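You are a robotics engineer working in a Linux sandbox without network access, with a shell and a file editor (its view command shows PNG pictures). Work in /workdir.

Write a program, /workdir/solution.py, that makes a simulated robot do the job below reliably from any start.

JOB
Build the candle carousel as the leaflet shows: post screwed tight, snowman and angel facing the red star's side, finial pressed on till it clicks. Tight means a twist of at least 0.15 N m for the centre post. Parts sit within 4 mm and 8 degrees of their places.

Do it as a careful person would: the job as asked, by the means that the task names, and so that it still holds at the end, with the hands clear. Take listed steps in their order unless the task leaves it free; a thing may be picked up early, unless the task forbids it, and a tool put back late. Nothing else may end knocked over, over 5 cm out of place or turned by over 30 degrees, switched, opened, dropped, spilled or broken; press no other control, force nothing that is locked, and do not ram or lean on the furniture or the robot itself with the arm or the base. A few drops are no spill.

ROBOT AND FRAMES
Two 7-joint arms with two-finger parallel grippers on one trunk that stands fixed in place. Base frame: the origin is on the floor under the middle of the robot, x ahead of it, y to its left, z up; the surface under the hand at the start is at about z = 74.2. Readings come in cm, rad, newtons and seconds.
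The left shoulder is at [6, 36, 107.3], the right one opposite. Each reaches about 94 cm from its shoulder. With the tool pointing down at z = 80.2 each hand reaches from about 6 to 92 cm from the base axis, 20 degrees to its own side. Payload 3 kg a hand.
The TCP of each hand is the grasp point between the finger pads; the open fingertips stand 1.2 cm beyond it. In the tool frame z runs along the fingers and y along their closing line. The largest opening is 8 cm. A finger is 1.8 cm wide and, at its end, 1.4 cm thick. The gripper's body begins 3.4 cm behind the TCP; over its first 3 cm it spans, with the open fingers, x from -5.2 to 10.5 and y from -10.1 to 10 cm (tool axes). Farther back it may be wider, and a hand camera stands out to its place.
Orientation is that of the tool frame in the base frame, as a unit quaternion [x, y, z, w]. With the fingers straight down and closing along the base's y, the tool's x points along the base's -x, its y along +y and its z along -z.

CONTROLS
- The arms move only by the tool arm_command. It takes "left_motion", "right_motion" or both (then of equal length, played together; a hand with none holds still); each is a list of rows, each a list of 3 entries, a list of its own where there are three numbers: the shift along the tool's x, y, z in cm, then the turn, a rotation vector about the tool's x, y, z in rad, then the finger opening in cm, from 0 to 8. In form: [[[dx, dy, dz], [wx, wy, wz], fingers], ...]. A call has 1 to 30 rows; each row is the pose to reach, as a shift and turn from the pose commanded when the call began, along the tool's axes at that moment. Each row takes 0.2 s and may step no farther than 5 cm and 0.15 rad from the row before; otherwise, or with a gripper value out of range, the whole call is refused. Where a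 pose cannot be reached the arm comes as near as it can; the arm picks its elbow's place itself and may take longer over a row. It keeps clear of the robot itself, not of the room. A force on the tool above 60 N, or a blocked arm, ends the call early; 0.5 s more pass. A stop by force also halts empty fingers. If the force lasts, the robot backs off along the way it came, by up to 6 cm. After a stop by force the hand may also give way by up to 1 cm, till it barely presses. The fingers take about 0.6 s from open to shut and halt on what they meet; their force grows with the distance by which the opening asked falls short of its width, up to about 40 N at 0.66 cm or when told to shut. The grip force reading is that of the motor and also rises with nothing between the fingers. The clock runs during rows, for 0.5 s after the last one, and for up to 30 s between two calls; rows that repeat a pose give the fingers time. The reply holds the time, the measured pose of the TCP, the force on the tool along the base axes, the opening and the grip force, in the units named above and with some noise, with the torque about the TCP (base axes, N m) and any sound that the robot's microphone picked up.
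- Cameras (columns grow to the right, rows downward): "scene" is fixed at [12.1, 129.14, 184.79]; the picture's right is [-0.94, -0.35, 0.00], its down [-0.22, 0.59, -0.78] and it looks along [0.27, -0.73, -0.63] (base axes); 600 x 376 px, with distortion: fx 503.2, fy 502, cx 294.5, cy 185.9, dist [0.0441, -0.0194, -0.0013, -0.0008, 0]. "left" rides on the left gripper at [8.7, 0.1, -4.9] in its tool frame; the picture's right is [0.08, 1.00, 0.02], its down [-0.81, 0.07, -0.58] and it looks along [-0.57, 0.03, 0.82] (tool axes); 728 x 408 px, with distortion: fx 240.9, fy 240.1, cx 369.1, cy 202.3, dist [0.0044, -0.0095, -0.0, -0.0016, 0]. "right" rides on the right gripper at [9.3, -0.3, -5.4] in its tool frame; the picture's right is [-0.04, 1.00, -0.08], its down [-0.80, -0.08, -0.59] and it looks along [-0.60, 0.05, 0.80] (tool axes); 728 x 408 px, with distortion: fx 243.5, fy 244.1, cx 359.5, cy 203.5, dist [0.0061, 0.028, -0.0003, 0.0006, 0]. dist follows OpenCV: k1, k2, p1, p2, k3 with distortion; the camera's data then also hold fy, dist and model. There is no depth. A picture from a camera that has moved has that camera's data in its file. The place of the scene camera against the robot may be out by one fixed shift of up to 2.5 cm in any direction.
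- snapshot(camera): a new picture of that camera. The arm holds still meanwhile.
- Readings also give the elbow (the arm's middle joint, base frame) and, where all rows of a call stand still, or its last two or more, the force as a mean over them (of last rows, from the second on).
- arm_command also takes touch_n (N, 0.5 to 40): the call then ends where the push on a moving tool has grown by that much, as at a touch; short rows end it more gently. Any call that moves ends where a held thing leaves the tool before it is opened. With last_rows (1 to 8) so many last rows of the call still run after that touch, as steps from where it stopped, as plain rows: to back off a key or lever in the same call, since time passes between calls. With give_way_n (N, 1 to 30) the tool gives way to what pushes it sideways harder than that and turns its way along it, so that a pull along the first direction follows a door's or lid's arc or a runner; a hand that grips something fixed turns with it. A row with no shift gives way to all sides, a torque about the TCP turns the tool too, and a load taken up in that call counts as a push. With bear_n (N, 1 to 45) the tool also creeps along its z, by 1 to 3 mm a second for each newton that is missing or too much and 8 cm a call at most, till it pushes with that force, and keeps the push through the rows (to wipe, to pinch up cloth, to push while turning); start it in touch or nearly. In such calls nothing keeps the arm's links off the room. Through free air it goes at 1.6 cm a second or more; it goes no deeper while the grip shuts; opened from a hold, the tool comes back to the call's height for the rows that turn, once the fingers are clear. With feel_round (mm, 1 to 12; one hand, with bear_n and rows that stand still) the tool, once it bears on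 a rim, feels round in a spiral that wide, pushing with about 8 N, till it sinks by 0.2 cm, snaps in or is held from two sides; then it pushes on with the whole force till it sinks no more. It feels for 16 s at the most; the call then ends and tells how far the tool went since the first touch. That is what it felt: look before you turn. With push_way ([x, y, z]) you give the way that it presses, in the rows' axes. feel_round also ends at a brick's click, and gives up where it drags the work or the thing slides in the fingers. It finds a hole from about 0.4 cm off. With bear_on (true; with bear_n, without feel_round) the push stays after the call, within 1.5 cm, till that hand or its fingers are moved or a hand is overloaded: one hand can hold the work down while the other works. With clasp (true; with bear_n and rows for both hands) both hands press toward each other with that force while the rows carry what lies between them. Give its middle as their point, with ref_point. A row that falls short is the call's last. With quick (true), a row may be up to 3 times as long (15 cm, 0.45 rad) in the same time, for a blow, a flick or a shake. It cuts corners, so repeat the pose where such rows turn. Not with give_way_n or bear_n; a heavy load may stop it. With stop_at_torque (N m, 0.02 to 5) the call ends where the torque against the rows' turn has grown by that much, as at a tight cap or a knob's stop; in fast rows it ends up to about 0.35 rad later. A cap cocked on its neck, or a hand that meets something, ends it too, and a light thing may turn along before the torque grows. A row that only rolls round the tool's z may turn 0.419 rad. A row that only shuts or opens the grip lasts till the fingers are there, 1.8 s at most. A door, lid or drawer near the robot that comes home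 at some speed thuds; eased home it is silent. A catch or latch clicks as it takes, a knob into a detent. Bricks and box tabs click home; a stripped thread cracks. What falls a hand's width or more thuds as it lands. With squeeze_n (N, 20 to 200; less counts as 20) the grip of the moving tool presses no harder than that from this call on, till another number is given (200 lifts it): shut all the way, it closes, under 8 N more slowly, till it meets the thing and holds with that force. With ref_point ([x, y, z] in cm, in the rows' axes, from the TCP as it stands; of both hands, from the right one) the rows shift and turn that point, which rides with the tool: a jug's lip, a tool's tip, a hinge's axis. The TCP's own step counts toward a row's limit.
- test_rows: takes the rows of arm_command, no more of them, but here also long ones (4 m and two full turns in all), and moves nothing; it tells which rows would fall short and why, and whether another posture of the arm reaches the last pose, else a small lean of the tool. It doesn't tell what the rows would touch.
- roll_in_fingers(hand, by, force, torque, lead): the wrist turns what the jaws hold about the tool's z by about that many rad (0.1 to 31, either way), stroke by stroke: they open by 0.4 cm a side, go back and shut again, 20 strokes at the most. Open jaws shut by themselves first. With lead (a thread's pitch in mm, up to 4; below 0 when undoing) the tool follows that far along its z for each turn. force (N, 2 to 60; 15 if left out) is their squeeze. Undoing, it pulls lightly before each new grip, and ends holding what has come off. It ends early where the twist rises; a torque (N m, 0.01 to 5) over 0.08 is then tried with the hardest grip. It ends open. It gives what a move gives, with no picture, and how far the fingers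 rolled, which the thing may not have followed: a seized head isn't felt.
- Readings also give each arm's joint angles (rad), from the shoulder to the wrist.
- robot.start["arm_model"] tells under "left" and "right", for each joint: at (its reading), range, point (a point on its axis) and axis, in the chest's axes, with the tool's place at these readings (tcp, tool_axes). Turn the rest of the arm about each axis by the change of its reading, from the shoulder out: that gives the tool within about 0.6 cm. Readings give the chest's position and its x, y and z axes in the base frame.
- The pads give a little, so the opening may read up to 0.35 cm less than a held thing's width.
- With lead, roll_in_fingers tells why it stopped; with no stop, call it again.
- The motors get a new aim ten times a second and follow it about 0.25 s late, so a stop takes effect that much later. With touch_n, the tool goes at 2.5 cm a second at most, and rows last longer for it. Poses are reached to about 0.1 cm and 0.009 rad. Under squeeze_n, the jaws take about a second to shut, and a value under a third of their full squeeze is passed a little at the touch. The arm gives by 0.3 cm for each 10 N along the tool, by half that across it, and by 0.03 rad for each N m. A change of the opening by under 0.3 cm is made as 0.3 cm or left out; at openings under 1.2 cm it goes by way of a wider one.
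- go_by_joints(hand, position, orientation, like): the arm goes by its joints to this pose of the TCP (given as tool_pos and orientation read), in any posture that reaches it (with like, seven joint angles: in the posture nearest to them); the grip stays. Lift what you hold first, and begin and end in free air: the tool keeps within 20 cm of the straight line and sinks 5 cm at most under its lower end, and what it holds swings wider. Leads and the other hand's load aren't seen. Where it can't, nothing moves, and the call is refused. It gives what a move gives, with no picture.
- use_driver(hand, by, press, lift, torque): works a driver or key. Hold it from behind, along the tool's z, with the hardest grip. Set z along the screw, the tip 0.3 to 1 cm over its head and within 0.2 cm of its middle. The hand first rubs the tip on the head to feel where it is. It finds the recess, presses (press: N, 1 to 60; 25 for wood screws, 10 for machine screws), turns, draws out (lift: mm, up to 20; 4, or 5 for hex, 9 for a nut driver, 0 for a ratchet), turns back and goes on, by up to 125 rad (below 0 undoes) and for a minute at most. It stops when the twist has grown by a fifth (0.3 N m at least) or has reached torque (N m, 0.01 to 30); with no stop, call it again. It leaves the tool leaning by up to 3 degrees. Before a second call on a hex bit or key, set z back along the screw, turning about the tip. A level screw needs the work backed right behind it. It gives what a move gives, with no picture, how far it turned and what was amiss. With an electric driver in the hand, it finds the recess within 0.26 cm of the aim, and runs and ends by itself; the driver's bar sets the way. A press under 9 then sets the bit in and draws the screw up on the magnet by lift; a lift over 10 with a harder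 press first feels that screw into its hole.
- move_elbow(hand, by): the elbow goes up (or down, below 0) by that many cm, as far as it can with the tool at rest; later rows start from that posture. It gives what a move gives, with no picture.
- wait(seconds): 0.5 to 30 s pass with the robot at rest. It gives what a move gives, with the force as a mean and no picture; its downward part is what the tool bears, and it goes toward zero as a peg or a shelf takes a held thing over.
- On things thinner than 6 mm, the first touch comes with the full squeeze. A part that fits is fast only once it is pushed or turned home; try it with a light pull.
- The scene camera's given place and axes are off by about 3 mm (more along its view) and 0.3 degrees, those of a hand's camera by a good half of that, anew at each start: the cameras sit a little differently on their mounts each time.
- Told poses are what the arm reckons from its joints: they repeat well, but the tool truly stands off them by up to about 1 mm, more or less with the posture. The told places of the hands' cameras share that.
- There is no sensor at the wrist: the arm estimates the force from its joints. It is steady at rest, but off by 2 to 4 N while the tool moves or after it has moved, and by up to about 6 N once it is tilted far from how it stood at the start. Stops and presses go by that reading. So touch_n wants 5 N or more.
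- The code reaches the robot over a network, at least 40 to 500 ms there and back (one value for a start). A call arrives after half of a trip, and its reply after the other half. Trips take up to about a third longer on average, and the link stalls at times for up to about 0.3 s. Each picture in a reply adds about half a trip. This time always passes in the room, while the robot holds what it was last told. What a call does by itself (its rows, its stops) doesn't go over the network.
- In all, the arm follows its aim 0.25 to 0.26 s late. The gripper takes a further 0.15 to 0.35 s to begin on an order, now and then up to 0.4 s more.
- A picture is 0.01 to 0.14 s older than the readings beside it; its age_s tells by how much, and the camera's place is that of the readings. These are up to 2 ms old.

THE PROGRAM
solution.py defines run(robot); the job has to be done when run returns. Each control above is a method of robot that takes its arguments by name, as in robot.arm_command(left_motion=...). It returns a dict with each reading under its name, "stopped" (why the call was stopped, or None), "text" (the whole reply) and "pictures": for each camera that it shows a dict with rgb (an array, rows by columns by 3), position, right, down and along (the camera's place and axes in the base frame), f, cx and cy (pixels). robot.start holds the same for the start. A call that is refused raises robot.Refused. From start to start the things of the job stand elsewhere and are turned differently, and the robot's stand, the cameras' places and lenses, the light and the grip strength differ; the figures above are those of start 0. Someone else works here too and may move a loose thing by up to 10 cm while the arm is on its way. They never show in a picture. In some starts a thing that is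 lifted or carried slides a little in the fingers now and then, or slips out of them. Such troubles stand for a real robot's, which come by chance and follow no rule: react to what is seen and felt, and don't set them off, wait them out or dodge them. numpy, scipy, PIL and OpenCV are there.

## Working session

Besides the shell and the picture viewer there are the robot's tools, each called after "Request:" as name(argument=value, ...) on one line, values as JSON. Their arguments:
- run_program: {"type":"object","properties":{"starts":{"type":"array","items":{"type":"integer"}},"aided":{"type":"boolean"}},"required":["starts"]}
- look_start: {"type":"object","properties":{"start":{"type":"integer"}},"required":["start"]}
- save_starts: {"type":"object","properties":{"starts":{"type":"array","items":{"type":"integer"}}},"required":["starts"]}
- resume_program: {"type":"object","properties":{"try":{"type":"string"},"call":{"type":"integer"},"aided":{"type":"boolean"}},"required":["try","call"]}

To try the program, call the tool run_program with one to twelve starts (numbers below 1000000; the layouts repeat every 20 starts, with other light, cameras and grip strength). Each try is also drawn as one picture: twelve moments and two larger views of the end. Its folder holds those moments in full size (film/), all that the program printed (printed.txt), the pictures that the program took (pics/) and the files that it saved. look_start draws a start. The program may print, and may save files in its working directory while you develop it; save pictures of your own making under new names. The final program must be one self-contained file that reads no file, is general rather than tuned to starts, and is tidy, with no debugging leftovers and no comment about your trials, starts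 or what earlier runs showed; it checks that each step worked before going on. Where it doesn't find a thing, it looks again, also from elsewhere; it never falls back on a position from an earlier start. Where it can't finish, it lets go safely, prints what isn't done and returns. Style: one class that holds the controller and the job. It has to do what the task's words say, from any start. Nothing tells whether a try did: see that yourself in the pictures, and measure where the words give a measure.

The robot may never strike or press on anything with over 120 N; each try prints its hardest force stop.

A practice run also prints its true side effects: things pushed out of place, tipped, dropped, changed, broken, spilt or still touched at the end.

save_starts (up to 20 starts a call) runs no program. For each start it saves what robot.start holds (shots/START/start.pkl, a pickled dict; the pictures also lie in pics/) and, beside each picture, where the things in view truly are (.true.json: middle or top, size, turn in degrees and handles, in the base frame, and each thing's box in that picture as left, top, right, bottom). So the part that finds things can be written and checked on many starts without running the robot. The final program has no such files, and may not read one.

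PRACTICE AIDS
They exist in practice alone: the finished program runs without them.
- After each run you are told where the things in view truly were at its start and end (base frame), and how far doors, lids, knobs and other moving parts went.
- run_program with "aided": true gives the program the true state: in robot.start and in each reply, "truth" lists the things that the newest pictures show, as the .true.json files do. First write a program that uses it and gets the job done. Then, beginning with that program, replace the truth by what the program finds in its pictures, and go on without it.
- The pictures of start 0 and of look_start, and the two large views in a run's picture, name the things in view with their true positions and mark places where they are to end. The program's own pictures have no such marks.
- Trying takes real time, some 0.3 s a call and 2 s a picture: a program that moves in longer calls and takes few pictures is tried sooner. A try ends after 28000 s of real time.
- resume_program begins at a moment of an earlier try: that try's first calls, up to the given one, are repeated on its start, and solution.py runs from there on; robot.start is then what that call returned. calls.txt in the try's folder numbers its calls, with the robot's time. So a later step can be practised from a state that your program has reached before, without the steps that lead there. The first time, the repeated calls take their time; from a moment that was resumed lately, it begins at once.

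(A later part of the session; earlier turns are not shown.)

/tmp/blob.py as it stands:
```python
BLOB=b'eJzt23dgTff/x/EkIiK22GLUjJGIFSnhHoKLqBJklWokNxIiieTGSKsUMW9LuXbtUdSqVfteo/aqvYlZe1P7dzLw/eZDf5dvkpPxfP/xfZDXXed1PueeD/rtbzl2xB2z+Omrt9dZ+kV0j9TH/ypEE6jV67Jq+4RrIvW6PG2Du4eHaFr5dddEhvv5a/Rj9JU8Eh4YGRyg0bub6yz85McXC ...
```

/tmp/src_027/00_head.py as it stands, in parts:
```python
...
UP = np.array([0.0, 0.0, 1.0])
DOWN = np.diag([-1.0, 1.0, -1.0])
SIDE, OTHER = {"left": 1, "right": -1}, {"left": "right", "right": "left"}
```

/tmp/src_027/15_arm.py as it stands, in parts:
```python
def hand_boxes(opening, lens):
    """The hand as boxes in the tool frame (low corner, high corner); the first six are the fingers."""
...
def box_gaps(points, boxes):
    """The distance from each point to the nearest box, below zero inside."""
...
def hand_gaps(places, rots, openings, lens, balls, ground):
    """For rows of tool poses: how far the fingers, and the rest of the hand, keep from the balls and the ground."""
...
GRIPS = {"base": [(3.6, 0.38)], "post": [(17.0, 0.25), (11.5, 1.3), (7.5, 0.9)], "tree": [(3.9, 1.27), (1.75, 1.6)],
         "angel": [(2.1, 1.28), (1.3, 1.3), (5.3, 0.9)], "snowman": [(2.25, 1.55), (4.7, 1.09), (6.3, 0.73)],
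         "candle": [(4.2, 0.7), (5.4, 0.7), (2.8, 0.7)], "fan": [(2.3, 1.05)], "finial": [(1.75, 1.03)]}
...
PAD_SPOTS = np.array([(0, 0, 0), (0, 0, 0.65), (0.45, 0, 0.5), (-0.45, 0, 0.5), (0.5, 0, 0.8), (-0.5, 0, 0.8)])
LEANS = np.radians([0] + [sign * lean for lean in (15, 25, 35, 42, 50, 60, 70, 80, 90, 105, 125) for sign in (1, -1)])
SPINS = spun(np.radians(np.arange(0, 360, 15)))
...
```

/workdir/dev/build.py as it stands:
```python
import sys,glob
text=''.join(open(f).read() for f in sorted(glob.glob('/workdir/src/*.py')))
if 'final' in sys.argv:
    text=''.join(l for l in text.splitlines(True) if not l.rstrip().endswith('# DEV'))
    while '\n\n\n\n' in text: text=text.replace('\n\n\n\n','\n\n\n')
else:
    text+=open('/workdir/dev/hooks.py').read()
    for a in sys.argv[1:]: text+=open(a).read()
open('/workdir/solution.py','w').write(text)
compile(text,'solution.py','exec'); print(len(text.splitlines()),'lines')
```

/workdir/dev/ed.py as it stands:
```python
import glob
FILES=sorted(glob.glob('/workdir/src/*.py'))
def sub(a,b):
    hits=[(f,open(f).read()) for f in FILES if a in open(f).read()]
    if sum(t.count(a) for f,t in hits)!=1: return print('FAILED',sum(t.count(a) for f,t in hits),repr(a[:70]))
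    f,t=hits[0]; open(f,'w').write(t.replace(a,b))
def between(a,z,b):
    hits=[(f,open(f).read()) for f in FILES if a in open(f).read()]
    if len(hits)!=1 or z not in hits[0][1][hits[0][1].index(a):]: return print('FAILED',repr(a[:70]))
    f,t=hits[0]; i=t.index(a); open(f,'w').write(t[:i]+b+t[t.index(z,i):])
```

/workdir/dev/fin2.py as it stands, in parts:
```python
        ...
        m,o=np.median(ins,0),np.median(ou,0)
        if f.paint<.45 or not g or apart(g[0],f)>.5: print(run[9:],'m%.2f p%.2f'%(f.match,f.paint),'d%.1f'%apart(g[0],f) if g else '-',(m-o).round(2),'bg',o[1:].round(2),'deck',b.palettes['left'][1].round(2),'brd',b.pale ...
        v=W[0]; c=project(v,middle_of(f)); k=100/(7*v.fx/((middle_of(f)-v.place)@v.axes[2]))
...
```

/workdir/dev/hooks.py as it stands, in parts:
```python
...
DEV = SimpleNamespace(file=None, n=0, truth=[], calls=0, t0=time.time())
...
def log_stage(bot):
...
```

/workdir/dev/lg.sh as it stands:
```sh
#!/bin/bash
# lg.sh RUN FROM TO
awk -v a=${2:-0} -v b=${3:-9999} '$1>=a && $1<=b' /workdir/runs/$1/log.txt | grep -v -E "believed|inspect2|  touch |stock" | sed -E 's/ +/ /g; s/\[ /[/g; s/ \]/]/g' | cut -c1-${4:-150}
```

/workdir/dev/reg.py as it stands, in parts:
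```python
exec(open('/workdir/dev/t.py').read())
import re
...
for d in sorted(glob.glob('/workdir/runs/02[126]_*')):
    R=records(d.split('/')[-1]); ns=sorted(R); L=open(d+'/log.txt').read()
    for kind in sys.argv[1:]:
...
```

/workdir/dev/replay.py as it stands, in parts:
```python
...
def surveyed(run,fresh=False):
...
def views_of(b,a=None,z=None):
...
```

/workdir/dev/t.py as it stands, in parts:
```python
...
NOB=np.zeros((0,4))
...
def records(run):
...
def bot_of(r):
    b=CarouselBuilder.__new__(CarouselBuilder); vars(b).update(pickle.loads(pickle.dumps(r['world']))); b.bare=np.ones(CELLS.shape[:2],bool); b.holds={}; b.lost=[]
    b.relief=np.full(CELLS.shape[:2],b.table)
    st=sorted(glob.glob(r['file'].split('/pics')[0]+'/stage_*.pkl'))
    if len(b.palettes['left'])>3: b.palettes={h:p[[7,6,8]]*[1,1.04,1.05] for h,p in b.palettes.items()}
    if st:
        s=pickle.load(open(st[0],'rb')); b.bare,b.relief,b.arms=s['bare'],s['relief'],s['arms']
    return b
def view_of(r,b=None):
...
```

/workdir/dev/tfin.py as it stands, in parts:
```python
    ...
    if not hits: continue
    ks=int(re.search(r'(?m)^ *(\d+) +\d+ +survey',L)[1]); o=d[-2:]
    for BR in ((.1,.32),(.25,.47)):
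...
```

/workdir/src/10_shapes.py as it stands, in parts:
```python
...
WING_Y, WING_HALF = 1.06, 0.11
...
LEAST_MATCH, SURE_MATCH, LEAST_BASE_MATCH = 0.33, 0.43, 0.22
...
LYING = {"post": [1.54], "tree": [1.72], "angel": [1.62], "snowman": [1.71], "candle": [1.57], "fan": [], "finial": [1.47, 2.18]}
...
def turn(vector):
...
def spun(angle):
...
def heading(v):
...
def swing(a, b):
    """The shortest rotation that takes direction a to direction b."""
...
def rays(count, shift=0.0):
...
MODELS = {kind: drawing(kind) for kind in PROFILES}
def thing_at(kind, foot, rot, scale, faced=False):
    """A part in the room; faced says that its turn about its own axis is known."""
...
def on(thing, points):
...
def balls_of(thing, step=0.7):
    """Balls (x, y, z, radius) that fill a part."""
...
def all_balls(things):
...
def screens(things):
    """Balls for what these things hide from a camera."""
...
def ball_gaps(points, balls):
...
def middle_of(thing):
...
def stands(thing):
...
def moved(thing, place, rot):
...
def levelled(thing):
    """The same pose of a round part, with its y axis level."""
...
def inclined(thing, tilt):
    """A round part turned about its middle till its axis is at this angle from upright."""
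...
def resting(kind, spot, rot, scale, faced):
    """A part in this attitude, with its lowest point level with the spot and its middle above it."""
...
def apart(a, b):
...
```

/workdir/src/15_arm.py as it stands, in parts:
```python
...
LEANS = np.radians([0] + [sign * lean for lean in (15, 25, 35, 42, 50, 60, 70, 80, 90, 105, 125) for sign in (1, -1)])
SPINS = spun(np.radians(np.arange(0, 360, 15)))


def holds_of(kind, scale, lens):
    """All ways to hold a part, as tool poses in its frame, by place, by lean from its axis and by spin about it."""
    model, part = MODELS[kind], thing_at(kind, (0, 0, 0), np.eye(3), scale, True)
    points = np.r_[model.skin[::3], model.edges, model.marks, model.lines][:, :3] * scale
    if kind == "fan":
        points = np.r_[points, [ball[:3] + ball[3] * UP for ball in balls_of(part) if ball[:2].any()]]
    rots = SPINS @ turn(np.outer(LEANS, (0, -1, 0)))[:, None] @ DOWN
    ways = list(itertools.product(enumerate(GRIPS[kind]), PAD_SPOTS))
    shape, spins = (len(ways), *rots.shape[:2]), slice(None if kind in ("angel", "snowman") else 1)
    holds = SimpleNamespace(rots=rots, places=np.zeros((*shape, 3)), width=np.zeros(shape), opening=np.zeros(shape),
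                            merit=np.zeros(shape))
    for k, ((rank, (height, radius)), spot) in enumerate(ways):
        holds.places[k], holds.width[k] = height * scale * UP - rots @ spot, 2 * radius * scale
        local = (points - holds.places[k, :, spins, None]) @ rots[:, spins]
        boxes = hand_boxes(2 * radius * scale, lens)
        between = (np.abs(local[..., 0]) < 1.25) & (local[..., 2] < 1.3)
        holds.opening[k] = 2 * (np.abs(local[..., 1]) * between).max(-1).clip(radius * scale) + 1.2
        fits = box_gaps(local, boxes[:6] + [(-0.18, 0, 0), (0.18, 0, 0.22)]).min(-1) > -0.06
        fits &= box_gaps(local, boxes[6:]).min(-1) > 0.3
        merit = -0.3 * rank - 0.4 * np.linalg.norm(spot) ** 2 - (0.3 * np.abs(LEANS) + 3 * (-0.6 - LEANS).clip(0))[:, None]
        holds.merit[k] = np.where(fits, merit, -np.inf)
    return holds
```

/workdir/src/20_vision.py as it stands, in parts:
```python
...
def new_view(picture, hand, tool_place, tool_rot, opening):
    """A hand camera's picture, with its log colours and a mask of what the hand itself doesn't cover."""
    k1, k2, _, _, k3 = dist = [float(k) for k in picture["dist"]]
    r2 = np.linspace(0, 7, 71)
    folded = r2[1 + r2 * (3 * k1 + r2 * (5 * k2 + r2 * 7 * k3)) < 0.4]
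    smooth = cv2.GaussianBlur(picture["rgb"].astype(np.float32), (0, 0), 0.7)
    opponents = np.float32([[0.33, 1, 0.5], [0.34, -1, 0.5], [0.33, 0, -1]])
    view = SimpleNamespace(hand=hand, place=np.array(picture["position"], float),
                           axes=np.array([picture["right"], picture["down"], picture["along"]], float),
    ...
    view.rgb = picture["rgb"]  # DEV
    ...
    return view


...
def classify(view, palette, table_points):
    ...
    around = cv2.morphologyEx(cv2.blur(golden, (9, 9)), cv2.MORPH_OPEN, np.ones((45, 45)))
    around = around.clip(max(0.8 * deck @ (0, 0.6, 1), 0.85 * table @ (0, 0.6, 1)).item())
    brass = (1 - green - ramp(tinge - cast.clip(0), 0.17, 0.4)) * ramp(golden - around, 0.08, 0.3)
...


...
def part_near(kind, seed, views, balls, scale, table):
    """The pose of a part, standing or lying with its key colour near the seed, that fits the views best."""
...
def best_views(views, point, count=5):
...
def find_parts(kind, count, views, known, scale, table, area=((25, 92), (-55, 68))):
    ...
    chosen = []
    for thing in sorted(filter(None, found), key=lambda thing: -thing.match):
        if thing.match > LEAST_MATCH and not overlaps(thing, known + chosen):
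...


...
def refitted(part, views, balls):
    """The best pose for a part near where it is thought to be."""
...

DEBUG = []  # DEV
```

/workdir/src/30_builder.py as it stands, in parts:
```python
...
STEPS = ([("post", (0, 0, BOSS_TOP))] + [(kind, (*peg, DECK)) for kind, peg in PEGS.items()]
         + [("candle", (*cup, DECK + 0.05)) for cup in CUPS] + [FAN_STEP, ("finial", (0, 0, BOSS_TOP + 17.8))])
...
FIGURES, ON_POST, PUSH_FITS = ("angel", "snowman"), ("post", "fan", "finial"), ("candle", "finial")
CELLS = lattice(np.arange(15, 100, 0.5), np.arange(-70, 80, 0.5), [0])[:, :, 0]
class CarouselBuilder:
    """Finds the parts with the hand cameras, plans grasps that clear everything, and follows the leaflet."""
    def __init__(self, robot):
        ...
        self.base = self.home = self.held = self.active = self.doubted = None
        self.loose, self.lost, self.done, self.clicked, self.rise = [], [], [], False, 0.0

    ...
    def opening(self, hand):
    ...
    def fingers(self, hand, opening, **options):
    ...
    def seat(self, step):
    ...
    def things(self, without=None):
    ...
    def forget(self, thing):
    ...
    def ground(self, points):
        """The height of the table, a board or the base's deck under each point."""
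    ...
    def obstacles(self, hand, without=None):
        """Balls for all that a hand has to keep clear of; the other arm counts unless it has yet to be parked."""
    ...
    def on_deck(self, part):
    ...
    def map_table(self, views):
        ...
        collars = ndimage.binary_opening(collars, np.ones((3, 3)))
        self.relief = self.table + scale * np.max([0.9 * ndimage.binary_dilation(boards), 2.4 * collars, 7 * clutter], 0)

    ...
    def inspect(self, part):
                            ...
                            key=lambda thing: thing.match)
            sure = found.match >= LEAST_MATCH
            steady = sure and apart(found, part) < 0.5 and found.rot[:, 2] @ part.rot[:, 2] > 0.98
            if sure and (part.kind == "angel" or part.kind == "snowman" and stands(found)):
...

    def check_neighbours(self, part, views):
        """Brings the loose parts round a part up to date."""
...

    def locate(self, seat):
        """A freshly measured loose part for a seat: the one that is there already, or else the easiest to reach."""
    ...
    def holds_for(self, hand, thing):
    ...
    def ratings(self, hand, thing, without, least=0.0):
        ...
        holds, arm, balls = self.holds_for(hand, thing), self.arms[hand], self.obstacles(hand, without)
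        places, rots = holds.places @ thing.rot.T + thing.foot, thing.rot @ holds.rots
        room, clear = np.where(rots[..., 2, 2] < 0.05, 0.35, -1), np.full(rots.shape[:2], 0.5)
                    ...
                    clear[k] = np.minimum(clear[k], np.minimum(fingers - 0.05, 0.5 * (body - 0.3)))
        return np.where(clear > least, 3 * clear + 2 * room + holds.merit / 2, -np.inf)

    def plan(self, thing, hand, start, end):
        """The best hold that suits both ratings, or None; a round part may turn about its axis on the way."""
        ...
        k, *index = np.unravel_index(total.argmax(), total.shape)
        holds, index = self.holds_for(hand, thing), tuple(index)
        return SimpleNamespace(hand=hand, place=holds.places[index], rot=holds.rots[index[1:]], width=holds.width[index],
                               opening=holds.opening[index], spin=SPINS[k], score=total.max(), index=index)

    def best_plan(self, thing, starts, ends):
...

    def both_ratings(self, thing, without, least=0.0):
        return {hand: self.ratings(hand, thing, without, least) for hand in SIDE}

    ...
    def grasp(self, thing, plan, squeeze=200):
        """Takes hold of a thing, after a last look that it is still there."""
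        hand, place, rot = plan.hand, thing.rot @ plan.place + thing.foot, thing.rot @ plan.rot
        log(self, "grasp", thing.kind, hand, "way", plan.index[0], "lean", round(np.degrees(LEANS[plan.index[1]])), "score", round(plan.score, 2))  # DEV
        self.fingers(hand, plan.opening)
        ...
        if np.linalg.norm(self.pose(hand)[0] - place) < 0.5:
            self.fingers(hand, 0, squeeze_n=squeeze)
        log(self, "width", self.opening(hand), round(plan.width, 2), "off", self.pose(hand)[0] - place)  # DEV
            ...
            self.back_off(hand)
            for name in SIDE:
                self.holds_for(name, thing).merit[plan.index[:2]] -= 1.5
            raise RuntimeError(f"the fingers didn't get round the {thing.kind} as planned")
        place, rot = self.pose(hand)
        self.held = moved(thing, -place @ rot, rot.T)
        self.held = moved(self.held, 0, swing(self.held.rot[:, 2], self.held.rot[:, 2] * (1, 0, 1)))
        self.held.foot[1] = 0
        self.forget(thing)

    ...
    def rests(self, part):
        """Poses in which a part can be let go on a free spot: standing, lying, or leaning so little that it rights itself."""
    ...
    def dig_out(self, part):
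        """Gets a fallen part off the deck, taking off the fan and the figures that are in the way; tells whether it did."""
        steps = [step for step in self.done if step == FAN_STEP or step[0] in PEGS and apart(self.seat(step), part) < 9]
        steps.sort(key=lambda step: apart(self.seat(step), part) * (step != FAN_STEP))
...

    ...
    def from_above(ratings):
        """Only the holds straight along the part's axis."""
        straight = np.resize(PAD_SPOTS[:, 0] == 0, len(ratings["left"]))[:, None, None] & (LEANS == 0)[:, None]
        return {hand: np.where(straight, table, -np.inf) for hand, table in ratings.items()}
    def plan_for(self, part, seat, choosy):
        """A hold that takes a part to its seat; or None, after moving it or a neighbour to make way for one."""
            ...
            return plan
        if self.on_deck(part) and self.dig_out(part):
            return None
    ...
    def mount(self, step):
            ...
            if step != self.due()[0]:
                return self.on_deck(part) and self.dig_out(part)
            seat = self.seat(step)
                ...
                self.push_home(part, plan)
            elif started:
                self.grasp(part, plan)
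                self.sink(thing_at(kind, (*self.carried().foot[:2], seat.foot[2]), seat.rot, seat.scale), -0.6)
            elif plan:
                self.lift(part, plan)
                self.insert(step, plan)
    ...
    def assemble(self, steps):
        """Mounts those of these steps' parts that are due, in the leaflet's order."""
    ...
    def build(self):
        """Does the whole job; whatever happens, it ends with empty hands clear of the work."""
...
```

View /tmp/c.png

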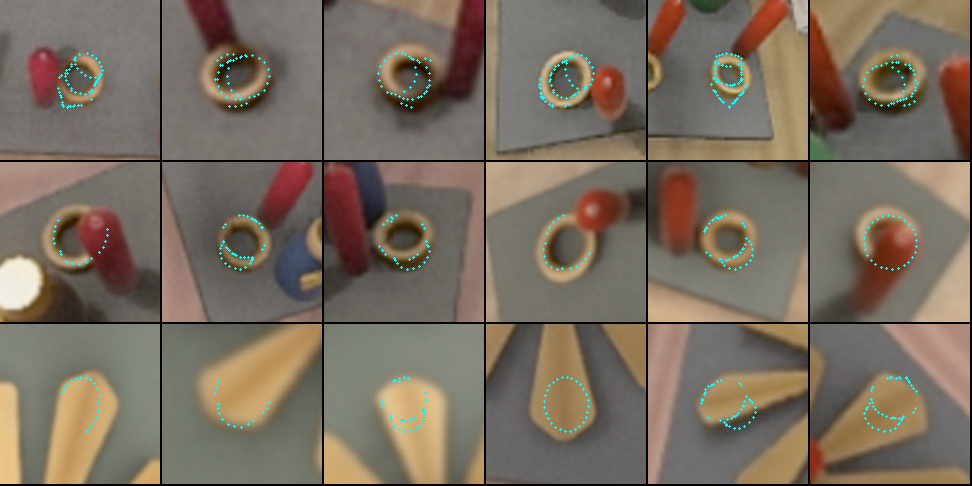

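```bash
cd /workdir && python - <<'EOF'
exec(open('/workdir/dev/ed.py').read())
sub("max(0.8 * deck @ (0, 0.6, 1), 0.85 * table @ (0, 0.6, 1)).item()","0.85 * max(wood[2] + 0.6 * wood[1] for wood in (deck, table))")
sub("key=lambda thing: -thing.match):","key=lambda thing: -thing.match * (0.5 + thing.paint)):")
EOF
cat > /tmp/a.py <<'EOF'
exec(open('/workdir/dev/t.py').read())
import re
def log(*a): pass
for d in (sorted(glob.glob('/workdir/runs/02[026]_*')))[int(sys.argv[1])::2]:
    R=records(d.split('/')[-1]); ns=sorted(R); L=open(d+'/log.txt').read()
    ks=int(re.search(r'(?m)^ *(\d+) +\d+ +survey',L)[1]); b0=bot_of(R[ns[ns.index(ks)+1]]); out=[]
    for n in [int(m) for m in re.findall(r'(?m)^ *(\d+) +\d+ +inspect3 (?:candle|finial|fan)',L)]:
        b=bot_of(R[n]); V=None
        for c in [t for t in b0.loose if t.kind in('candle','post') and stands(t)]:
            if min(np.linalg.norm(t.foot-c.foot) for t in b.things())<2 or np.linalg.norm(np.array(R[n]['picture']['position'])-c.foot)>19: continue
            V=V or [view_of(R[i],b) for i in ns[ns.index(n)-2:ns.index(n)+1]]
            if len(best_views(V,c.foot+UP))<3 or len(out)>2: continue
            f=refitted(thing_at('finial',c.foot-.3*UP,np.eye(3),c.scale),V,screens(b.things())); out.append((f.match,f.paint))
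    if out: print(d[-2:],'m%.2f p%.2f'%max(out),end=' | ',flush=True)
EOF
time (OMP_NUM_THREADS=1 python /tmp/a.py 0 > /tmp/o0 & OMP_NUM_THREADS=1 python /tmp/a.py 1 > /tmp/o1; wait); cat /tmp/o0 /tmp/o1
```

```text
20 m0.10 p0.11 | 24 m0.24 p0.17 | 29 m0.28 p0.24 | 31 m0.28 p0.25 | 34 m0.07 p0.05 | 38 m0.48 p0.41 | 35 m0.08 p0.05 | 41 m0.33 p0.21 | 50 m0.30 p0.31 | 52 m0.03 p0.01 | 58 m0.02 p0.01 | 62 m0.49 p0.46 | 63 m0.39 p0.32 | 65 m0.06 p0.03 | 68 m0.43 p0.43 | 73 m0.05 p0.02 | 77 m0.10 p0.07 | 85 m0.04 p0.02 | 21 m0.19 p0.13 | 27 m0.04 p0.06 | 30 m0.46 p0.42 | 32 m0.18 p0.14 | 39 m0.09 p0.05 | 40 m0.35 p0.25 | 47 m0.33 p0.31 | 51 m0.06 p0.03 | 54 m0.11 p0.13 | 59 m0.18 p0.17 | 69 m0.38 p0.33 | 64 m0.22 p0.16 | 66 m0.04 p0.08 | 71 m0.08 p0.04 | 76 m0.24 p0.21 | 80 m0.21 p0.16 | 97 m0.52 p0.43 | 
real	0m23.600s
user	0m44.609s
sys	0m1.735s
```

```bash
cd /workdir && cat > /tmp/a.py <<'EOF'
exec(open('/workdir/dev/t.py').read())
import re
M=MODELS['angel']; W=np.r_[M.marks[:,:3],M.lines[:,:3]+(0,WING_HALF,0),M.lines[:,:3]-(0,WING_HALF,0)]
out=[]
for d in sorted(glob.glob('/workdir/runs/0[23][0126]_*')):
    R=records(d.split('/')[-1]); L=open(d+'/log.txt').read()
    for m in list(re.finditer(r'grasp angel \w+ way (\d+) lean (\S+).*\n(?:.*\n)*? *(\d+) +\d+ +pregrasp(?:.*\n)*?.*mount angel.*(True|False) (\S+)',L))[:3]:
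        if m[4]=='False': continue
        r=R[int(m[3])]; a=[t for t in r['world']['loose'] if t.kind=='angel'][0]; P,Q=r['pose']; P=P+5.5*Q[:,2]
        rad=GRIPS['angel'][int(m[1])//6][1]*a.scale
        g=box_gaps((on(a,W)-P)@Q,hand_boxes(2*rad,(9,0,-5))[:6]).min()
        out.append((round(float(g),2),int(m[1]),int(m[2]),round(np.degrees(heading(Q[:,1]@a.rot))),float(m[5])))
print(' '.join('%.2f:w%d/%d/%d=%.0f'%o for o in sorted(out)))
EOF
python /tmp/a.py
```

```text
-0.12:w2/35/-105=3 -0.11:w4/35/-105=10 -0.10:w2/35/-105=2 -0.09:w4/35/-105=6 -0.04:w17/25/-75=7 0.05:w14/35/-90=1 0.09:w14/50/-105=2 0.13:w4/42/-90=0 0.13:w14/35/-90=2 0.13:w16/42/-60=2 0.15:w16/-15/120=1 0.15:w17/-25/120=4 0.16:w17/-25/120=0 0.17:w14/35/-90=14 0.18:w14/50/-105=3 0.19:w16/35/-105=3 0.20:w4/-25/30=1 0.20:w17/-25/120=5 0.21:w5/35/-60=2 0.21:w16/35/-105=4 0.21:w16/42/-75=1 0.22:w14/35/-90=0 0.22:w16/35/-60=2 0.22:w17/-25/120=1 0.25:w16/35/-105=1 0.25:w16/35/-60=1 0.26:w16/35/-105=1 0.28:w16/35/-75=1 0.28:w16/42/-75=0 0.30:w16/35/-105=2 0.30:w16/35/-90=0 0.30:w16/35/-90=2 0.30:w16/35/-90=3 0.31:w16/35/-105=2 0.32:w16/25/-105=0 0.32:w16/35/-90=4 0.32:w16/35/-90=6 0.33:w16/35/-90=0 0.33:w16/35/-90=2 0.34:w16/35/-90=0 0.35:w16/35/-105=4 0.36:w5/35/-150=0 0.37:w16/35/-90=3 0.37:w16/35/-90=7 0.38:w16/35/-90=1 0.40:w16/-42/0=1 0.40:w16/35/-90=1 0.40:w16/42/-90=1 0.44:w16/35/-90=1 0.45:w4/-25/15=1 0.45:w16/35/-90=1 0.45:w16/35/-90=3 0.46:w16/35/-90=0 0.47:w2/-42/30=1 0.58:w4/-35/15=1 0.58:w4/-25/15=0 0.67:w4/-35/15=3 0.69:w4/-35/15=1 0.69:w4/-35/15=3 0.74:w2/-42/15=0 0.79:w2/-42/15=1
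```

```bash
cd /workdir && python - <<'EOF'
exec(open('/workdir/dev/ed.py').read())
sub('''SPINS = spun(np.radians(np.arange(0, 360, 15)))
''','''SPINS = spun(np.radians(np.arange(0, 360, 15)))
# The tool's attitudes to a part, and their costs: leaning, with the pads on its sides; then with the pads on its ends.
ATTITUDES = SPINS @ turn(np.r_[np.outer(LEANS, (0, -1, 0)), np.outer((1, -1), (np.pi / 2, 0, 0))])[:, None] @ DOWN
ATTITUDE_COSTS = np.r_[0.3 * np.abs(LEANS) + 3 * (-0.6 - LEANS).clip(0), 1.8, 1.8][:, None]
ENDWISE = np.abs(ATTITUDES[..., 2, 1]) > 0.5
''')
between('def holds_of(','    return holds\n','''def holds_of(kind, scale, lens):
    """All ways to hold a part, as tool poses in its frame, by place, by attitude and by spin about its axis."""
    model, part = MODELS[kind], thing_at(kind, (0, 0, 0), np.eye(3), scale, True)
    points = np.r_[model.skin[::3], model.edges, model.marks, model.lines][:, :3] * scale
    if kind == "fan":
        points = np.r_[points, [ball[:3] + ball[3] * UP for ball in balls_of(part) if ball[:2].any()]]
    if kind == "angel":
        points = np.r_[points, on(part, model.lines[:, :3] + (0, WING_HALF + 0.08, 0))]
    ways = list(itertools.product(enumerate(GRIPS[kind]), PAD_SPOTS))
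    shape, spins = (len(ways), *ENDWISE.shape), slice(None if kind in ("angel", "snowman") else 1)
    holds = SimpleNamespace(places=np.zeros((*shape, 3)), width=np.zeros(shape), opening=np.zeros(shape), merit=np.zeros(shape))
    for k, ((rank, grip), spot) in enumerate(ways):
        height, radius = (scale * np.where(ENDWISE, model.height / 2, size) for size in grip)
        holds.places[k], holds.width[k] = height[..., None] * UP - ATTITUDES @ spot, 2 * radius
        local, boxes = (points - holds.places[k, :, spins, None]) @ ATTITUDES[:, spins], hand_boxes(0, lens)
        fits = (box_gaps(local, boxes[6:]).min(-1) > 0.3) & (radius < 3.8) & ~(ENDWISE & (rank > 0))
        local[..., 1] = np.abs(local[..., 1]) - radius[:, spins, None]
        fits &= box_gaps(local, boxes[:3] + [(-0.18, 0, 0), (0.18, 0, 0.22)]).min(-1) > -0.06
        between = (np.abs(local[..., 0]) < 1.25) & (local[..., 2] < 1.3)
        holds.opening[k] = np.minimum(2 * (radius + (local[..., 1] * between).max(-1).clip(0)) + 1.2, 8)
        holds.merit[k] = np.where(fits, -0.3 * rank - 0.4 * np.linalg.norm(spot) ** 2 - ATTITUDE_COSTS, -np.inf)
''')
sub("thing.rot @ holds.rots","thing.rot @ ATTITUDES")
sub("rot=holds.rots[index[1:]]","rot=ATTITUDES[index[1:]]")
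sub("(LEANS == 0)[:, None]","(ATTITUDES[..., 2, 2] < -0.999)")
sub("round(np.degrees(LEANS[plan.index[1]]))","round(np.degrees(np.r_[LEANS, 9, 9][plan.index[1]]))")
sub('''        return np.where(clear > least, 3 * clear + 2 * room + holds.merit / 2, -np.inf)
''','''        pads = pad_places(places, rots, holds.width)
        doubt = sum((1.5 - np.linalg.norm(pads - spot, axis=-1).min(-1)).clip(0, 1) for spot in self.tried)
        return np.where(clear > least, 3 * clear + 2 * room + holds.merit / 2 - doubt, -np.inf)
''')
sub('''def holds_of(''','''def pad_places(places, rots, widths):
    return places[..., None, :] + np.multiply.outer(widths, (0.5, -0.5))[..., None] * rots[..., None, :, 1]


def holds_of(''')
sub('''            for name in SIDE:
                self.holds_for(name, thing).merit[plan.index[:2]] -= 1.5
''','''            self.note_try(thing, plan)
''')
sub('''    def both_ratings(''','''    def note_try(self, thing, plan):
        """Makes holds like this one a later choice, should the thing have to be taken from the same place again."""
        self.tried += list(pad_places(thing.rot @ plan.place + thing.foot, thing.rot @ plan.rot, plan.width))

    def both_ratings(''')
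sub('''            elif started:
                self.grasp(part, plan)
''','''            elif started:
                self.grasp(part, plan)
                if kind in FIGURES:
                    self.note_try(part, plan)
''')
sub("self.loose, self.lost, self.done, self.clicked, self.rise = [], [], [], False, 0.0","self.loose, self.lost, self.done, self.tried = [], [], [], []\n        self.clicked, self.rise = False, 0.0")
sub('''        self.held = moved(self.held, 0, swing(self.held.rot[:, 2], self.held.rot[:, 2] * (1, 0, 1)))
        self.held.foot[1] = 0
''','''        if not plan.endwise:
            self.held = moved(self.held, 0, swing(self.held.rot[:, 2], self.held.rot[:, 2] * (1, 0, 1)))
            self.held.foot[1] = 0
''')
sub("self.fingers(hand, 0, squeeze_n=squeeze)","self.fingers(hand, 0, squeeze_n=20 if plan.endwise else squeeze)")
sub("score=total.max(), index=index)","score=total.max(), endwise=ENDWISE[index[1:]])")
sub("        holds, index = self.holds_for(hand, thing), tuple(index)\n","        holds, index = self.holds_for(hand, thing), tuple(index)\n        INDEX[float(total.max())] = index  # DEV\n")
sub("DEBUG = []  # DEV","DEBUG, INDEX = [], {}  # DEV")
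sub('"way", plan.index[0], "lean", round(np.degrees(np.r_[LEANS, 9, 9][plan.index[1]]))','"way", INDEX[plan.score][0], "lean", round(np.degrees(np.r_[LEANS, 9, 9][INDEX[plan.score][1]]))')
sub("2.4 * collars","2.9 * collars")
sub("sure = found.match >= LEAST_MATCH\n","sure = found.match >= LEAST_MATCH and not self.is_collar(found)\n")
sub('''    def check_neighbours(''','''    def is_collar(self, found):
        """Whether something that looks a little like the finial is one of the boards' wooden collars."""
        return found.kind == "finial" and found.paint < 0.55 and middle_of(found)[2] < self.ground(middle_of(found))

    def check_neighbours(''')
sub("        if self.on_deck(part) and self.dig_out(part):","        if self.dig_out(part):")
sub("return self.on_deck(part) and self.dig_out(part)","return self.dig_out(part)")
sub('''        """Gets a fallen part off the deck, taking off the fan and the figures that are in the way; tells whether it did."""
''','''        """Gets a fallen part away from the carousel, taking off the fan and the figures in the way; tells whether it did."""
        if apart(part, self.base) > 18:
            return False
''')
EOF
grep -n "holds.rots\|plan.index" src/*.py; sed -i "s/b.holds={}; b.lost=\[\]/b.holds={}; b.lost=[]; b.tried=[]/" dev/t.py
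cat > dev/mock3.py <<'EOF'
exec(open('/workdir/dev/t.py').read())
def log(*a): pass
def tag(plan):
    i=getattr(plan,'index',None) or INDEX[plan.score]
    return ('E' if i[1]>=len(LEANS) else 'l%.0f'%np.degrees(LEANS[i[1]]))+' s%.1f'%plan.score
class Mock(CarouselBuilder):
    def inspect(self,p): return True
    def carry(self,thing,goal,plan):
        P,Q=thing.rot@plan.place+thing.foot,thing.rot@plan.rot
        g=hand_gaps(P[None],Q[None],plan.opening,self.lens[plan.hand],self.obstacles(plan.hand,thing),self.ground)
        self.moves.append('%s%s %s'%(thing.kind[:3],'S' if stands(goal) else 'L',tag(plan))+(' HIT%.1f'%np.min(g) if np.min(g)<0 else ''))
        self.forget(thing); g=thing_at(goal.kind,goal.foot,goal.rot@plan.spin,goal.scale,goal.kind=='angel' or goal.kind=='snowman' and stands(goal))
        self.loose.append(g if g.faced else levelled(g))
HOLDS={}
def world_at(r):
    b=bot_of(r); b.__class__=Mock; b.holds=HOLDS; b.moves=[]
    if 'ENDWISE' in globals(): b.relief=np.where(np.abs(b.relief-b.table-2.45)<.3,b.relief+.5,b.relief)
    return b
def trial(r,part,step):
    b=world_at(r); b.loose=[t for t in b.loose if t.kind!=part.kind]+[part]
    for k in range(6):
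        p=[t for t in b.loose if t.kind==part.kind][-1]
        try: plan=b.plan_for(p,b.seat(step),k==0)
        except RuntimeError as e: return b.moves+['FAIL']
        if plan: return b.moves+['ok']
    return b.moves+['LOOP']
def sample(b,kind,where,rnd):
    s=b.base.scale
    while 1:
        rot=spun(rnd.uniform(0,6.3))@turn([0,LYING[kind][0],0])@spun(np.radians(90+rnd.uniform(-60,60)) if kind=='angel' else 0)
        a=rays(1,rnd.uniform())[0]
        if where=='collar':
            C=CELLS[np.abs(b.relief-b.table-2.7)<.6]; spot=C[rnd.integers(len(C))]+a*2.2
        else: spot=b.base.foot+a*s*(rnd.uniform(10.8,13.2) if where=='rim' else 9.3*rnd.uniform()**.5)
        spot=np.array(spot,float); spot[2]=b.ground(spot)
        p=resting(kind,spot,rot,s,kind=='angel'); B=balls_of(p)
        if where=='collar' and spot[2]>b.table+1.5: continue
        if (b.ground(B[:,None,:3]+rays(8)*B[:,None,3:])<=spot[2]).all() and (ball_gaps(B[:,:3],np.r_[all_balls([t for t in b.things() if t.kind!=kind]),b.leaflet])-B[:,3]).min()>0: return p
def moment(R,k):
    r=[r for r in R.values() if len(r['world']['done'])==k and r['world']['held'] and r['world']['base']][0]; return R[max(n for n in R if n<r['n'])]
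if __name__=='__main__':
    R=records(sys.argv[1]); k=int(sys.argv[2]); r=moment(R,k); kind=STEPS[k][0]
    for where in sys.argv[4:]:
        rnd=np.random.default_rng(1)
        for i in range(int(sys.argv[3])):
            b=world_at(r); p=sample(b,kind,where,rnd); t=time.time()
            print(kind,where,'r%.1f'%np.linalg.norm((middle_of(p)-b.base.foot)[:2]),', '.join(trial(r,p,STEPS[k])),'%.0fs'%(time.time()-t),flush=True)
EOF
time (OMP_NUM_THREADS=1 timeout 570 python dev/mock3.py 026_start73 9 10 rim collar deck > /tmp/o0 2>&1 & OMP_NUM_THREADS=1 timeout 570 python dev/mock3.py 026_start65 7 10 rim collar deck > /tmp/o1 2>&1; wait); cat /tmp/o0 /tmp/o1
```

```text
finial rim r12.6 fanS l0 s4.4, FAIL 31s
finial rim r12.9 finL l105 s1.0, ok 10s
finial rim r12.9 finL E s-0.3, ok 16s
finial rim r12.5 finL E s-1.4 HIT-0.4, ok 16s
finial rim r13.4 ok 2s
finial rim r14.0 finL E s0.4, ok 10s
finial rim r12.9 finL E s-0.3, ok 15s
finial rim r14.0 ok 2s
finial rim r13.1 fanS l0 s4.4, finL l80 s1.9 HIT-0.0, ok 29s
finial rim r13.9 finL E s-0.1, ok 10s
finial collar r30.9 finL E s1.2, ok 10s
finial collar r27.2 finL E s0.7, ok 9s
finial collar r27.0 finL E s0.7, ok 9s
finial collar r31.5 finL E s0.7, ok 9s
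finial collar r30.1 finL l105 s1.0, ok 10s
finial collar r27.6 finL E s1.5, ok 9s
finial collar r31.2 finL E s1.0, ok 9s
finial collar r31.1 FAIL 14s
finial collar r31.0 FAIL 13s
finial collar r31.3 FAIL 14s
finial deck r3.8 fanS l0 s4.4, treS l35 s3.2, angS l35 s3.0, snoS l35 s3.6, FAIL 61s
finial deck r8.6 finS l15 s1.3 HIT-0.4, ok 17s
finial deck r9.8 finL E s-0.5, ok 16s
finial deck r7.8 fanS l0 s4.4, treS l35 s3.2, finL l80 s0.3 HIT-0.9, ok 39s
finial deck r9.5 finL E s-0.4, ok 16s
finial deck r6.7 fanS l0 s4.4, finL l105 s0.0 HIT-0.8, ok 29s
finial deck r9.1 finL l105 s-0.8 HIT-0.5, ok 16s
finial deck r9.1 finL E s-1.4 HIT-0.6, ok 16s
finial deck r8.6 finS l25 s0.8 HIT-0.5, ok 16s
finial deck r8.2 finL E s-1.7 HIT-0.4, ok 16s
candle rim r12.3 canL E s0.5, ok 11s
candle rim r11.9 canL E s-0.8 HIT-0.3, ok 18s
candle rim r13.4 ok 2s
candle rim r12.3 canL E s0.8, ok 11s
candle rim r13.3 ok 2s
candle rim r13.2 ok 2s
candle rim r13.0 canL E s0.1, ok 10s
candle rim r12.6 canL E s-0.2 HIT-0.0, ok 17s
candle rim r12.5 canL E s0.5, ok 11s
candle rim r12.1 canS l-70 s-0.6 HIT-0.1, ok 17s
candle collar r21.1 canL l90 s1.3, ok 10s
candle collar r30.5 canS l-80 s-0.7, ok 10s
candle collar r34.8 ok 2s
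candle collar r20.1 canS l-80 s-0.8, ok 11s
candle collar r26.4 canL E s0.8, ok 10s
candle collar r26.4 canL l90 s0.4, ok 10s
candle collar r21.8 canS l-80 s-0.7, ok 11s
candle collar r34.1 canL E s1.5, ok 10s
candle collar r37.2 canS l-80 s-0.7, ok 10s
candle collar r35.8 canL E s0.1, ok 10s
candle deck r6.0 canL E s-0.9 HIT-0.3, ok 17s
candle deck r9.4 canL E s0.4, ok 10s
candle deck r7.5 canL E s-1.5 HIT-0.7, ok 16s
candle deck r9.0 canL E s0.3, ok 10s
candle deck r6.4 canL l90 s-0.3 HIT-0.8, ok 17s
candle deck r8.7 canL l90 s0.2 HIT-0.3, ok 17s
candle deck r8.2 ok 2s
candle deck r7.8 angS l35 s3.4, canL l105 s0.9, ok 37s
candle deck r6.5 angS l35 s3.4, treS l35 s3.3, FAIL 42s
candle deck r5.0 angS l35 s3.4, canS l25 s1.7 HIT-0.1, ok 37s
real	8m8.804s
user	14m31.241s
sys	0m8.927s
```

```bash
cd /workdir && cat > /tmp/a.py <<'EOF'
exec(open('/workdir/dev/t.py').read())
import re
n=0
for d in sorted(glob.glob('/workdir/runs/0[123]*_*')):
    if not os.path.exists(d+'/log.txt') or d.split('/')[-1]<'019': continue
    L=open(d+'/log.txt').read(); n+=1
    for m in re.finditer(r'(?m)^ *(\d+) +\d+ TROUBLE the (\w+) slipped',L):
        if m[2]=='base': print(d[-9:],'base',end=' | '); continue
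        R=records(d.split('/')[-1]); k=int(m[1])
        for r in [r for r in R.values() if r['n']>k]:
            T=[t for t in r['truth'] if m[2] in t['name'] and (t['tilt']>20 or m[2]!='candle')]
            if T: print(d[-9:],m[2],'r%.0f z%.1f t%d'%(np.linalg.norm((T[0]['centre']-r['world']['base'].foot)[:2]),T[0]['centre'][2]-r['world']['table'],T[0]['tilt']),end=' | '); break
        else: print(d[-9:],m[2],'?',end=' | ')
print(n)
EOF
python /tmp/a.py
```

```text
9_start15 base | 9_start21 finial r0 z21.3 t0 | 9_start21 finial r1 z21.3 t0 | 0_start30 candle ? | 0_start32 post r11 z2.2 t105 | 1_start42 candle r32 z1.3 t90 | 1_start46 base | 1_start55 base | 1_start55 finial r25 z0.9 t84 | 1_start55 finial r25 z0.9 t82 | 2_start41 base | 2_start47 base | 2_start59 base | 2_start69 finial r34 z1.8 t82 | 6_start76 base | 6_start76 finial r37 z0.9 t82 | 6_start85 base | start1015 fan r41 z2.5 t6 | 61
```

```bash
cd /workdir && cat dev/blob.py; grep STAGE runs/030_start1015/log.txt | awk '{printf "%s:%s ",$1,$4}'; cat > dev/scen2.py <<'EOF'


def dev_run(robot):
    DEV.file, DEV.calls, DEV.t0 = None, 0, time.time()
    bot = CarouselBuilder.__new__(CarouselBuilder)
    vars(bot).update(pickle.loads(__import__("zlib").decompress(__import__("base64").b64decode(BLOB))))
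    bot.robot, bot.state, bot.holds, bot.tried = robot, robot.start, {}, []
    bot.relief = np.where(np.abs(bot.relief - bot.table - 2.45) < .3, bot.relief + .5, bot.relief)
    try:
        for step, r in ((STEPS[7], 11.2), (STEPS[9], 11.6)):
            bot.assemble(STEPS[:STEPS.index(step)])
            part = bot.locate(bot.seat(step))
            if stands(part):
                starts = bot.both_ratings(part, part)
                plans = [(rest, bot.best_plan(part, starts, bot.both_ratings(rest, part))) for rest in bot.rests(inclined(part, 1.57))[1:]]
                bot.carry(part, *max([p for p in plans if p[1]], key=lambda p: p[1].score))
                part = bot.locate(bot.seat(step))
            best, starts = None, bot.both_ratings(part, part)
            for yaw in np.arange(0, 6.3, 0.5):
                goal = resting(step[0], bot.base.foot + spun(yaw) @ (0, r * part.scale, 0), spun(yaw) @ turn([0, LYING[step[0]][0], 0]), part.scale, False)
                plan = bot.best_plan(part, starts, bot.both_ratings(goal, part))
                if plan and (not best or plan.score > best[1].score):
                    best = goal, plan
            bot.carry(part, *best)
            log(bot, "PLACED")
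        bot.survey = bot.fetch_base = bot.review = lambda: None
        bot.build()
    except Exception:
        print(traceback.format_exc()[-900:])
    log_stage(bot)
EOF
```

```text
import sys,zlib,base64
open('/tmp/blob.py','w').write('\nBLOB=%r\n'%base64.b64encode(zlib.compress(open(sys.argv[1],'rb').read())))
61:0 122:1 163:2 946:3 985:4 1028:5 1070:6 1105:7 1163:8 1216:9 1251:10 
```

```bash
cd /workdir && python dev/blob.py runs/030_start1015/stage_1105.pkl && python dev/build.py /tmp/blob.py dev/scen2.py
```

```text
1889 lines
```

Request:
resume_program(try="030_start1015", call=1105, aided=true)

```text
start 1015: the program ran to its end; ended at 3062 s after 160 calls; force stops 0; side effects: none; picture: runs/031_start1015/film.png
truly, at the start (base frame, cm): carousel base middle [70.6, 15.1, 75.8], turned -95.0 degrees; fan wheel middle [69.3, 42.0, 76.2], turned 132.0 degrees; wooden tree middle [75.3, -1.3, 78.3], turned -33.0 degrees; wooden snowman middle [60.1, -7.1, 78.1], turned 92.0 degrees; wooden angel middle [69.6, -3.8, 77.9], turned 145.0 degrees; thin candle middle [64.6, -14.0, 78.3], turned 16.0 degrees; thin candle middle [69.9, -9.3, 78.3], turned 96.0 degrees; thin candle middle [74.9, -12.1, 78.3], turned 149.0 degrees; thin candle middle [80.7, -7.7, 78.3], turned 94.0 degrees; centre post middle [57.4, 31.5, 84.5], turned 57.0 degrees; brass finial middle [55.2, 37.5, 75.8], turned -110.0 degrees; candle board middle [71.3, -7.5, 74.9], turned -69.0 degrees; fan board middle [67.1, 37.8, 75.3], turned -87.0 degrees
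truly, at the end (base frame, cm): carousel base middle [46.3, 7.9, 75.8], turned -54.0 degrees; fan wheel middle [46.4, 7.9, 93.6], turned 78.0 degrees; wooden tree middle [50.6, 11.0, 79.9], turned -87.0 degrees; wooden snowman middle [42.5, 11.0, 79.7], turned -52.0 degrees; wooden angel middle [48.2, 3.2, 79.5], turned -58.0 degrees; thin candle middle [47.6, 16.3, 79.9], turned -40.0 degrees; thin candle middle [54.7, 6.6, 79.9], turned -154.0 degrees; thin candle middle [38.0, 9.2, 79.9], turned -147.0 degrees; thin candle middle [45.0, -0.4, 79.9], turned 115.0 degrees; centre post middle [46.3, 7.9, 86.5], turned -155.0 degrees; brass finial middle [54.8, 37.6, 75.8], turned -179.0 degrees; fan board middle [67.1, 37.8, 75.3], turned -87.0 degrees; carousel leaflet middle [96.4, 20.5, 87.7], turned -83.0 degrees
Traceback (most recent call last):
  File "solution.py", line 1883, in dev_run
    bot.carry(part, *best)
    ~~~~~~~~~^^^^^^^^^^^^^
TypeError: Value after * must be an iterable, not NoneType
```

```bash
cd /workdir && bash dev/lg.sh 031_start1015 0 130 125 | grep -v -E "track|inhand" | head -32
```

```text
 9 2710 inspect3 candle [80.74 -7.65 78.4] t0 m0.65 p0.72 | err [0.04 0.05 0.1] t0
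 9 2710 grasp candle right way 11 lean 42 score 2.34
 17 2729 pregrasp d0.32e0.57 candle [80.59 -7.93 78.4] t0 m0.57 p0.70 | err [-0.11 -0.23 0.1] t0
 20 2735 width 1.33 1.44 off [0.06 -0.04 0.04]
 28 2752 lowered [0.02 0.01 -0.11] [0.8, -0.3, -2.1] True
 37 2768 inspect3 candle [51.54 -25.95 74.58] t90 m0.77 p0.89 | err [0.04 -0.05 0.08] t90
 37 2768 grasp candle right way 5 lean 516 score 0.46
 40 2784 pregrasp d0.06e0.72 candle [51.6 -25.96 74.58] t90 m0.72 p0.93 | err [0.1 -0.06 0.08] t90
 43 2790 width 7.17 7.19 off [0.02 0.01 0.02]
 51 2808 lowered [0.02 0.03 0.18] [2.4, -0.3, 2.0] True
 53 2813 PLACED
 53 2813 STAGE 7 real 100 cpu 19
 64 2840 inspect3 candle [35.74 3.2 74.62] t90 m0.76 p0.78 | err [0.04 0.1 0.12] t90
 64 2840 mount candle [-7.73 0.31 -1.74] False 0.0
 64 2840 grasp candle right way 5 lean 516 score 0.72
 67 2854 pregrasp d0.06e0.73 candle [35.77 3.25 74.62] t90 m0.73 p0.64 | err [0.07 0.15 0.12] t90
 70 2860 width 7.17 7.19 off [-0.01 -0.07 0.01]
 78 2877 lowered [0.02 0.02 0.17] [2.8, 0.1, -0.1] True
 86 2891 inspect3 candle [51.44 -26.01 74.6] t90 m0.75 p0.90 | err [0.04 -0.01 0.1] t90
 86 2891 mount candle [3.89 -28.16 -1.76] False 0.0
 86 2891 grasp candle right way 5 lean 42 score 2.46
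 91 2906 pregrasp d0.09e0.72 candle [51.44 -25.92 74.6] t90 m0.72 p0.92 | err [0.04 0.08 0.1] t90
 94 2912 width 1.29 1.44 off [0.02 0.05 0.03]
 101 2925 lowered [0.01 -0.12 1.17] [4.0, -2.6, 2.1] True
 102 2928 felt {} [0.01 -0.12 0.52] None
 102 2928 felt candle [45.01 -0.36 80.48] t0 | err [0.01 0.04 0.08] t1
 103 2930 pressed [0.04 -0.12 -0.01] [-0.2, -8.0, 16.5]
 120 2971 inspect3 candle [44.96 -0.37 79.99] t0 m0.58 p0.66 | err [-0.04 0.03 0.09] t1
 120 2971 mount candle [-0.05 -0.01 0.04] True 0.0
 120 2971 STAGE 8 real 222 cpu 36
 129 2988 inspect3 fan [69.24 42.03 76.27] t0 m0.60 p0.82 | err [-0.06 0.03 0.07] t0
 129 2988 mount fan [22.88 34.07 -17.5] False 0.0
```

```bash
cd /workdir && grep STAGE runs/031_start1015/log.txt | awk '{printf "%s:%s ",$1,$4}'; head -2 runs/031_start1015/calls.txt; tail -1 runs/031_start1015/calls.txt; sed -i 's/((STEPS\[7\], 11.2), (STEPS\[9\], 11.6))/((STEPS[9], 11.7),)/; s/            if stands(part):/            if True:/' dev/scen2.py
```

```text
53:7 120:8 160:9 1 3.1 s arm_command
2 4.9 s go_by_joints
1265 3061.6 s snapshot
```

```bash
cd /workdir && python dev/blob.py runs/031_start1015/stage_160.pkl && python dev/build.py /tmp/blob.py dev/scen2.py
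```

```text
1889 lines
```

Request:
resume_program(try="031_start1015", call=1265, aided=true)

```text
start 1015: the program ran to its end; ended at 3125 s after 30 calls; force stops 0; side effects: none; picture: runs/032_start1015/film.png
truly, at the start (base frame, cm): carousel base middle [70.6, 15.1, 75.8], turned -95.0 degrees; fan wheel middle [69.3, 42.0, 76.2], turned 132.0 degrees; wooden tree middle [75.3, -1.3, 78.3], turned -33.0 degrees; wooden snowman middle [60.1, -7.1, 78.1], turned 92.0 degrees; wooden angel middle [69.6, -3.8, 77.9], turned 145.0 degrees; thin candle middle [64.6, -14.0, 78.3], turned 16.0 degrees; thin candle middle [69.9, -9.3, 78.3], turned 96.0 degrees; thin candle middle [74.9, -12.1, 78.3], turned 149.0 degrees; thin candle middle [80.7, -7.7, 78.3], turned 94.0 degrees; centre post middle [57.4, 31.5, 84.5], turned 57.0 degrees; brass finial middle [55.2, 37.5, 75.8], turned -110.0 degrees; candle board middle [71.3, -7.5, 74.9], turned -69.0 degrees; fan board middle [67.1, 37.8, 75.3], turned -87.0 degrees
truly, at the end (base frame, cm): carousel base middle [46.3, 7.9, 75.8], turned -54.0 degrees; fan wheel middle [46.4, 7.9, 93.6], turned 78.0 degrees; wooden tree middle [50.6, 11.0, 79.9], turned -87.0 degrees; wooden snowman middle [42.5, 11.1, 79.7], turned -52.0 degrees; wooden angel middle [48.2, 3.2, 79.5], turned -58.0 degrees; thin candle middle [47.6, 16.3, 79.9], turned -40.0 degrees; thin candle middle [54.7, 6.6, 79.9], turned -154.0 degrees; thin candle middle [37.9, 9.2, 79.9], turned -147.0 degrees; thin candle middle [45.0, -0.4, 79.9], turned 115.0 degrees; centre post middle [46.3, 7.9, 86.5], turned -155.0 degrees; brass finial middle [49.6, 27.1, 74.9], turned -27.0 degrees; fan board middle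 [67.1, 37.8, 75.3], turned -87.0 degrees; candle board middle [71.3, -7.5, 74.9], turned -69.0 degrees
Traceback (most recent call last):
  File "solution.py", line 1883, in dev_run
    bot.carry(part, *best)
    ~~~~~~~~~^^^^^^^^^^^^^
TypeError: Value after * must be an iterable, not NoneType
```

```bash
cd /workdir && bash dev/lg.sh 032_start1015 0 300 125 | grep -v -E "track|inhand|pregrasp" | head -32
```

```text
 6 3076 inspect3 finial [54.75 37.76 75.9] t84 m0.53 p0.90 | err [-0.05 0.16 0.1] t82
 6 3076 grasp finial left way 5 lean 80 score 3.63
 12 3090 width 2.01 2.12 off [0.05 -0.05 -0.04]
 17 3102 lowered [-0.03 0.02 0.] [1.1, -0.3, -0.2] True
 30 3125 inspect3 finial [49.55 27.08 75.06] t84 m0.49 p0.91 | err [-0.05 -0.02 0.16] t82
 30 3125 STAGE 9 real 56 cpu 15
```

```bash
cd /workdir && cat > /tmp/a.py <<'EOF'
__name__='m'
exec(open('/workdir/dev/replay.py').read())
b=surveyed('028_start1013'); ks=[k for k,r in enumerate(b.S) if 578<=int(r['file'].split('/')[-1].split('_')[0])<=590]
V=views_of(b,ks[0],ks[0]+3); f=part_near('finial',np.array([52.6,11,76.1]),V,NOB,b.base.scale,b.table); print(middle_of(f),f.rot[:,2],f.match,f.paint,b.base.scale)
rel=moved(f,-spun(np.radians(59))@(43.8,1.6,b.table),spun(np.radians(59)))
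b=surveyed('028_start1015'); ks=[k for k,r in enumerate(b.S) if 513<=int(r['file'].split('/')[-1].split('_')[0])<=590]
V=views_of(b,ks[0],ks[0]+3); g=part_near('finial',np.array([59.7,34.1,75.8]),V,NOB,b.base.scale,b.table); print(middle_of(g),g.rot[:,2],g.match,g.paint)
exec(open('/workdir/dev/mock3.py').read())
r=moment(records('026_start73'),9); B=r['world']['base']
print(trial(r,levelled(moved(rel,B.foot,B.rot)),STEPS[9]))
HOLDS.clear(); r=moment(records('030_start1015'),9)
print(trial(r,levelled(g),STEPS[9]))
EOF
python /tmp/a.py; sed -i 's/11.7/12.3/' dev/scen2.py; sed -i 's/            if True:/            if stands(part):/' dev/scen2.py; python dev/blob.py runs/032_start1015/stage_30.pkl && python dev/build.py /tmp/blob.py dev/scen2.py
```

```text
[52.69 11.06 76.11] [-0.35  0.93  0.1 ] 0.5075671672821045 0.7917093633827287 1.0646708118321684
[59.21 34.49 75.87] [-0.89  0.44  0.1 ] 0.5214592814445496 0.8285333756409454
['finL E s-1.5 HIT-0.4', 'ok']
['finL E s0.4', 'ok']
1889 lines
```

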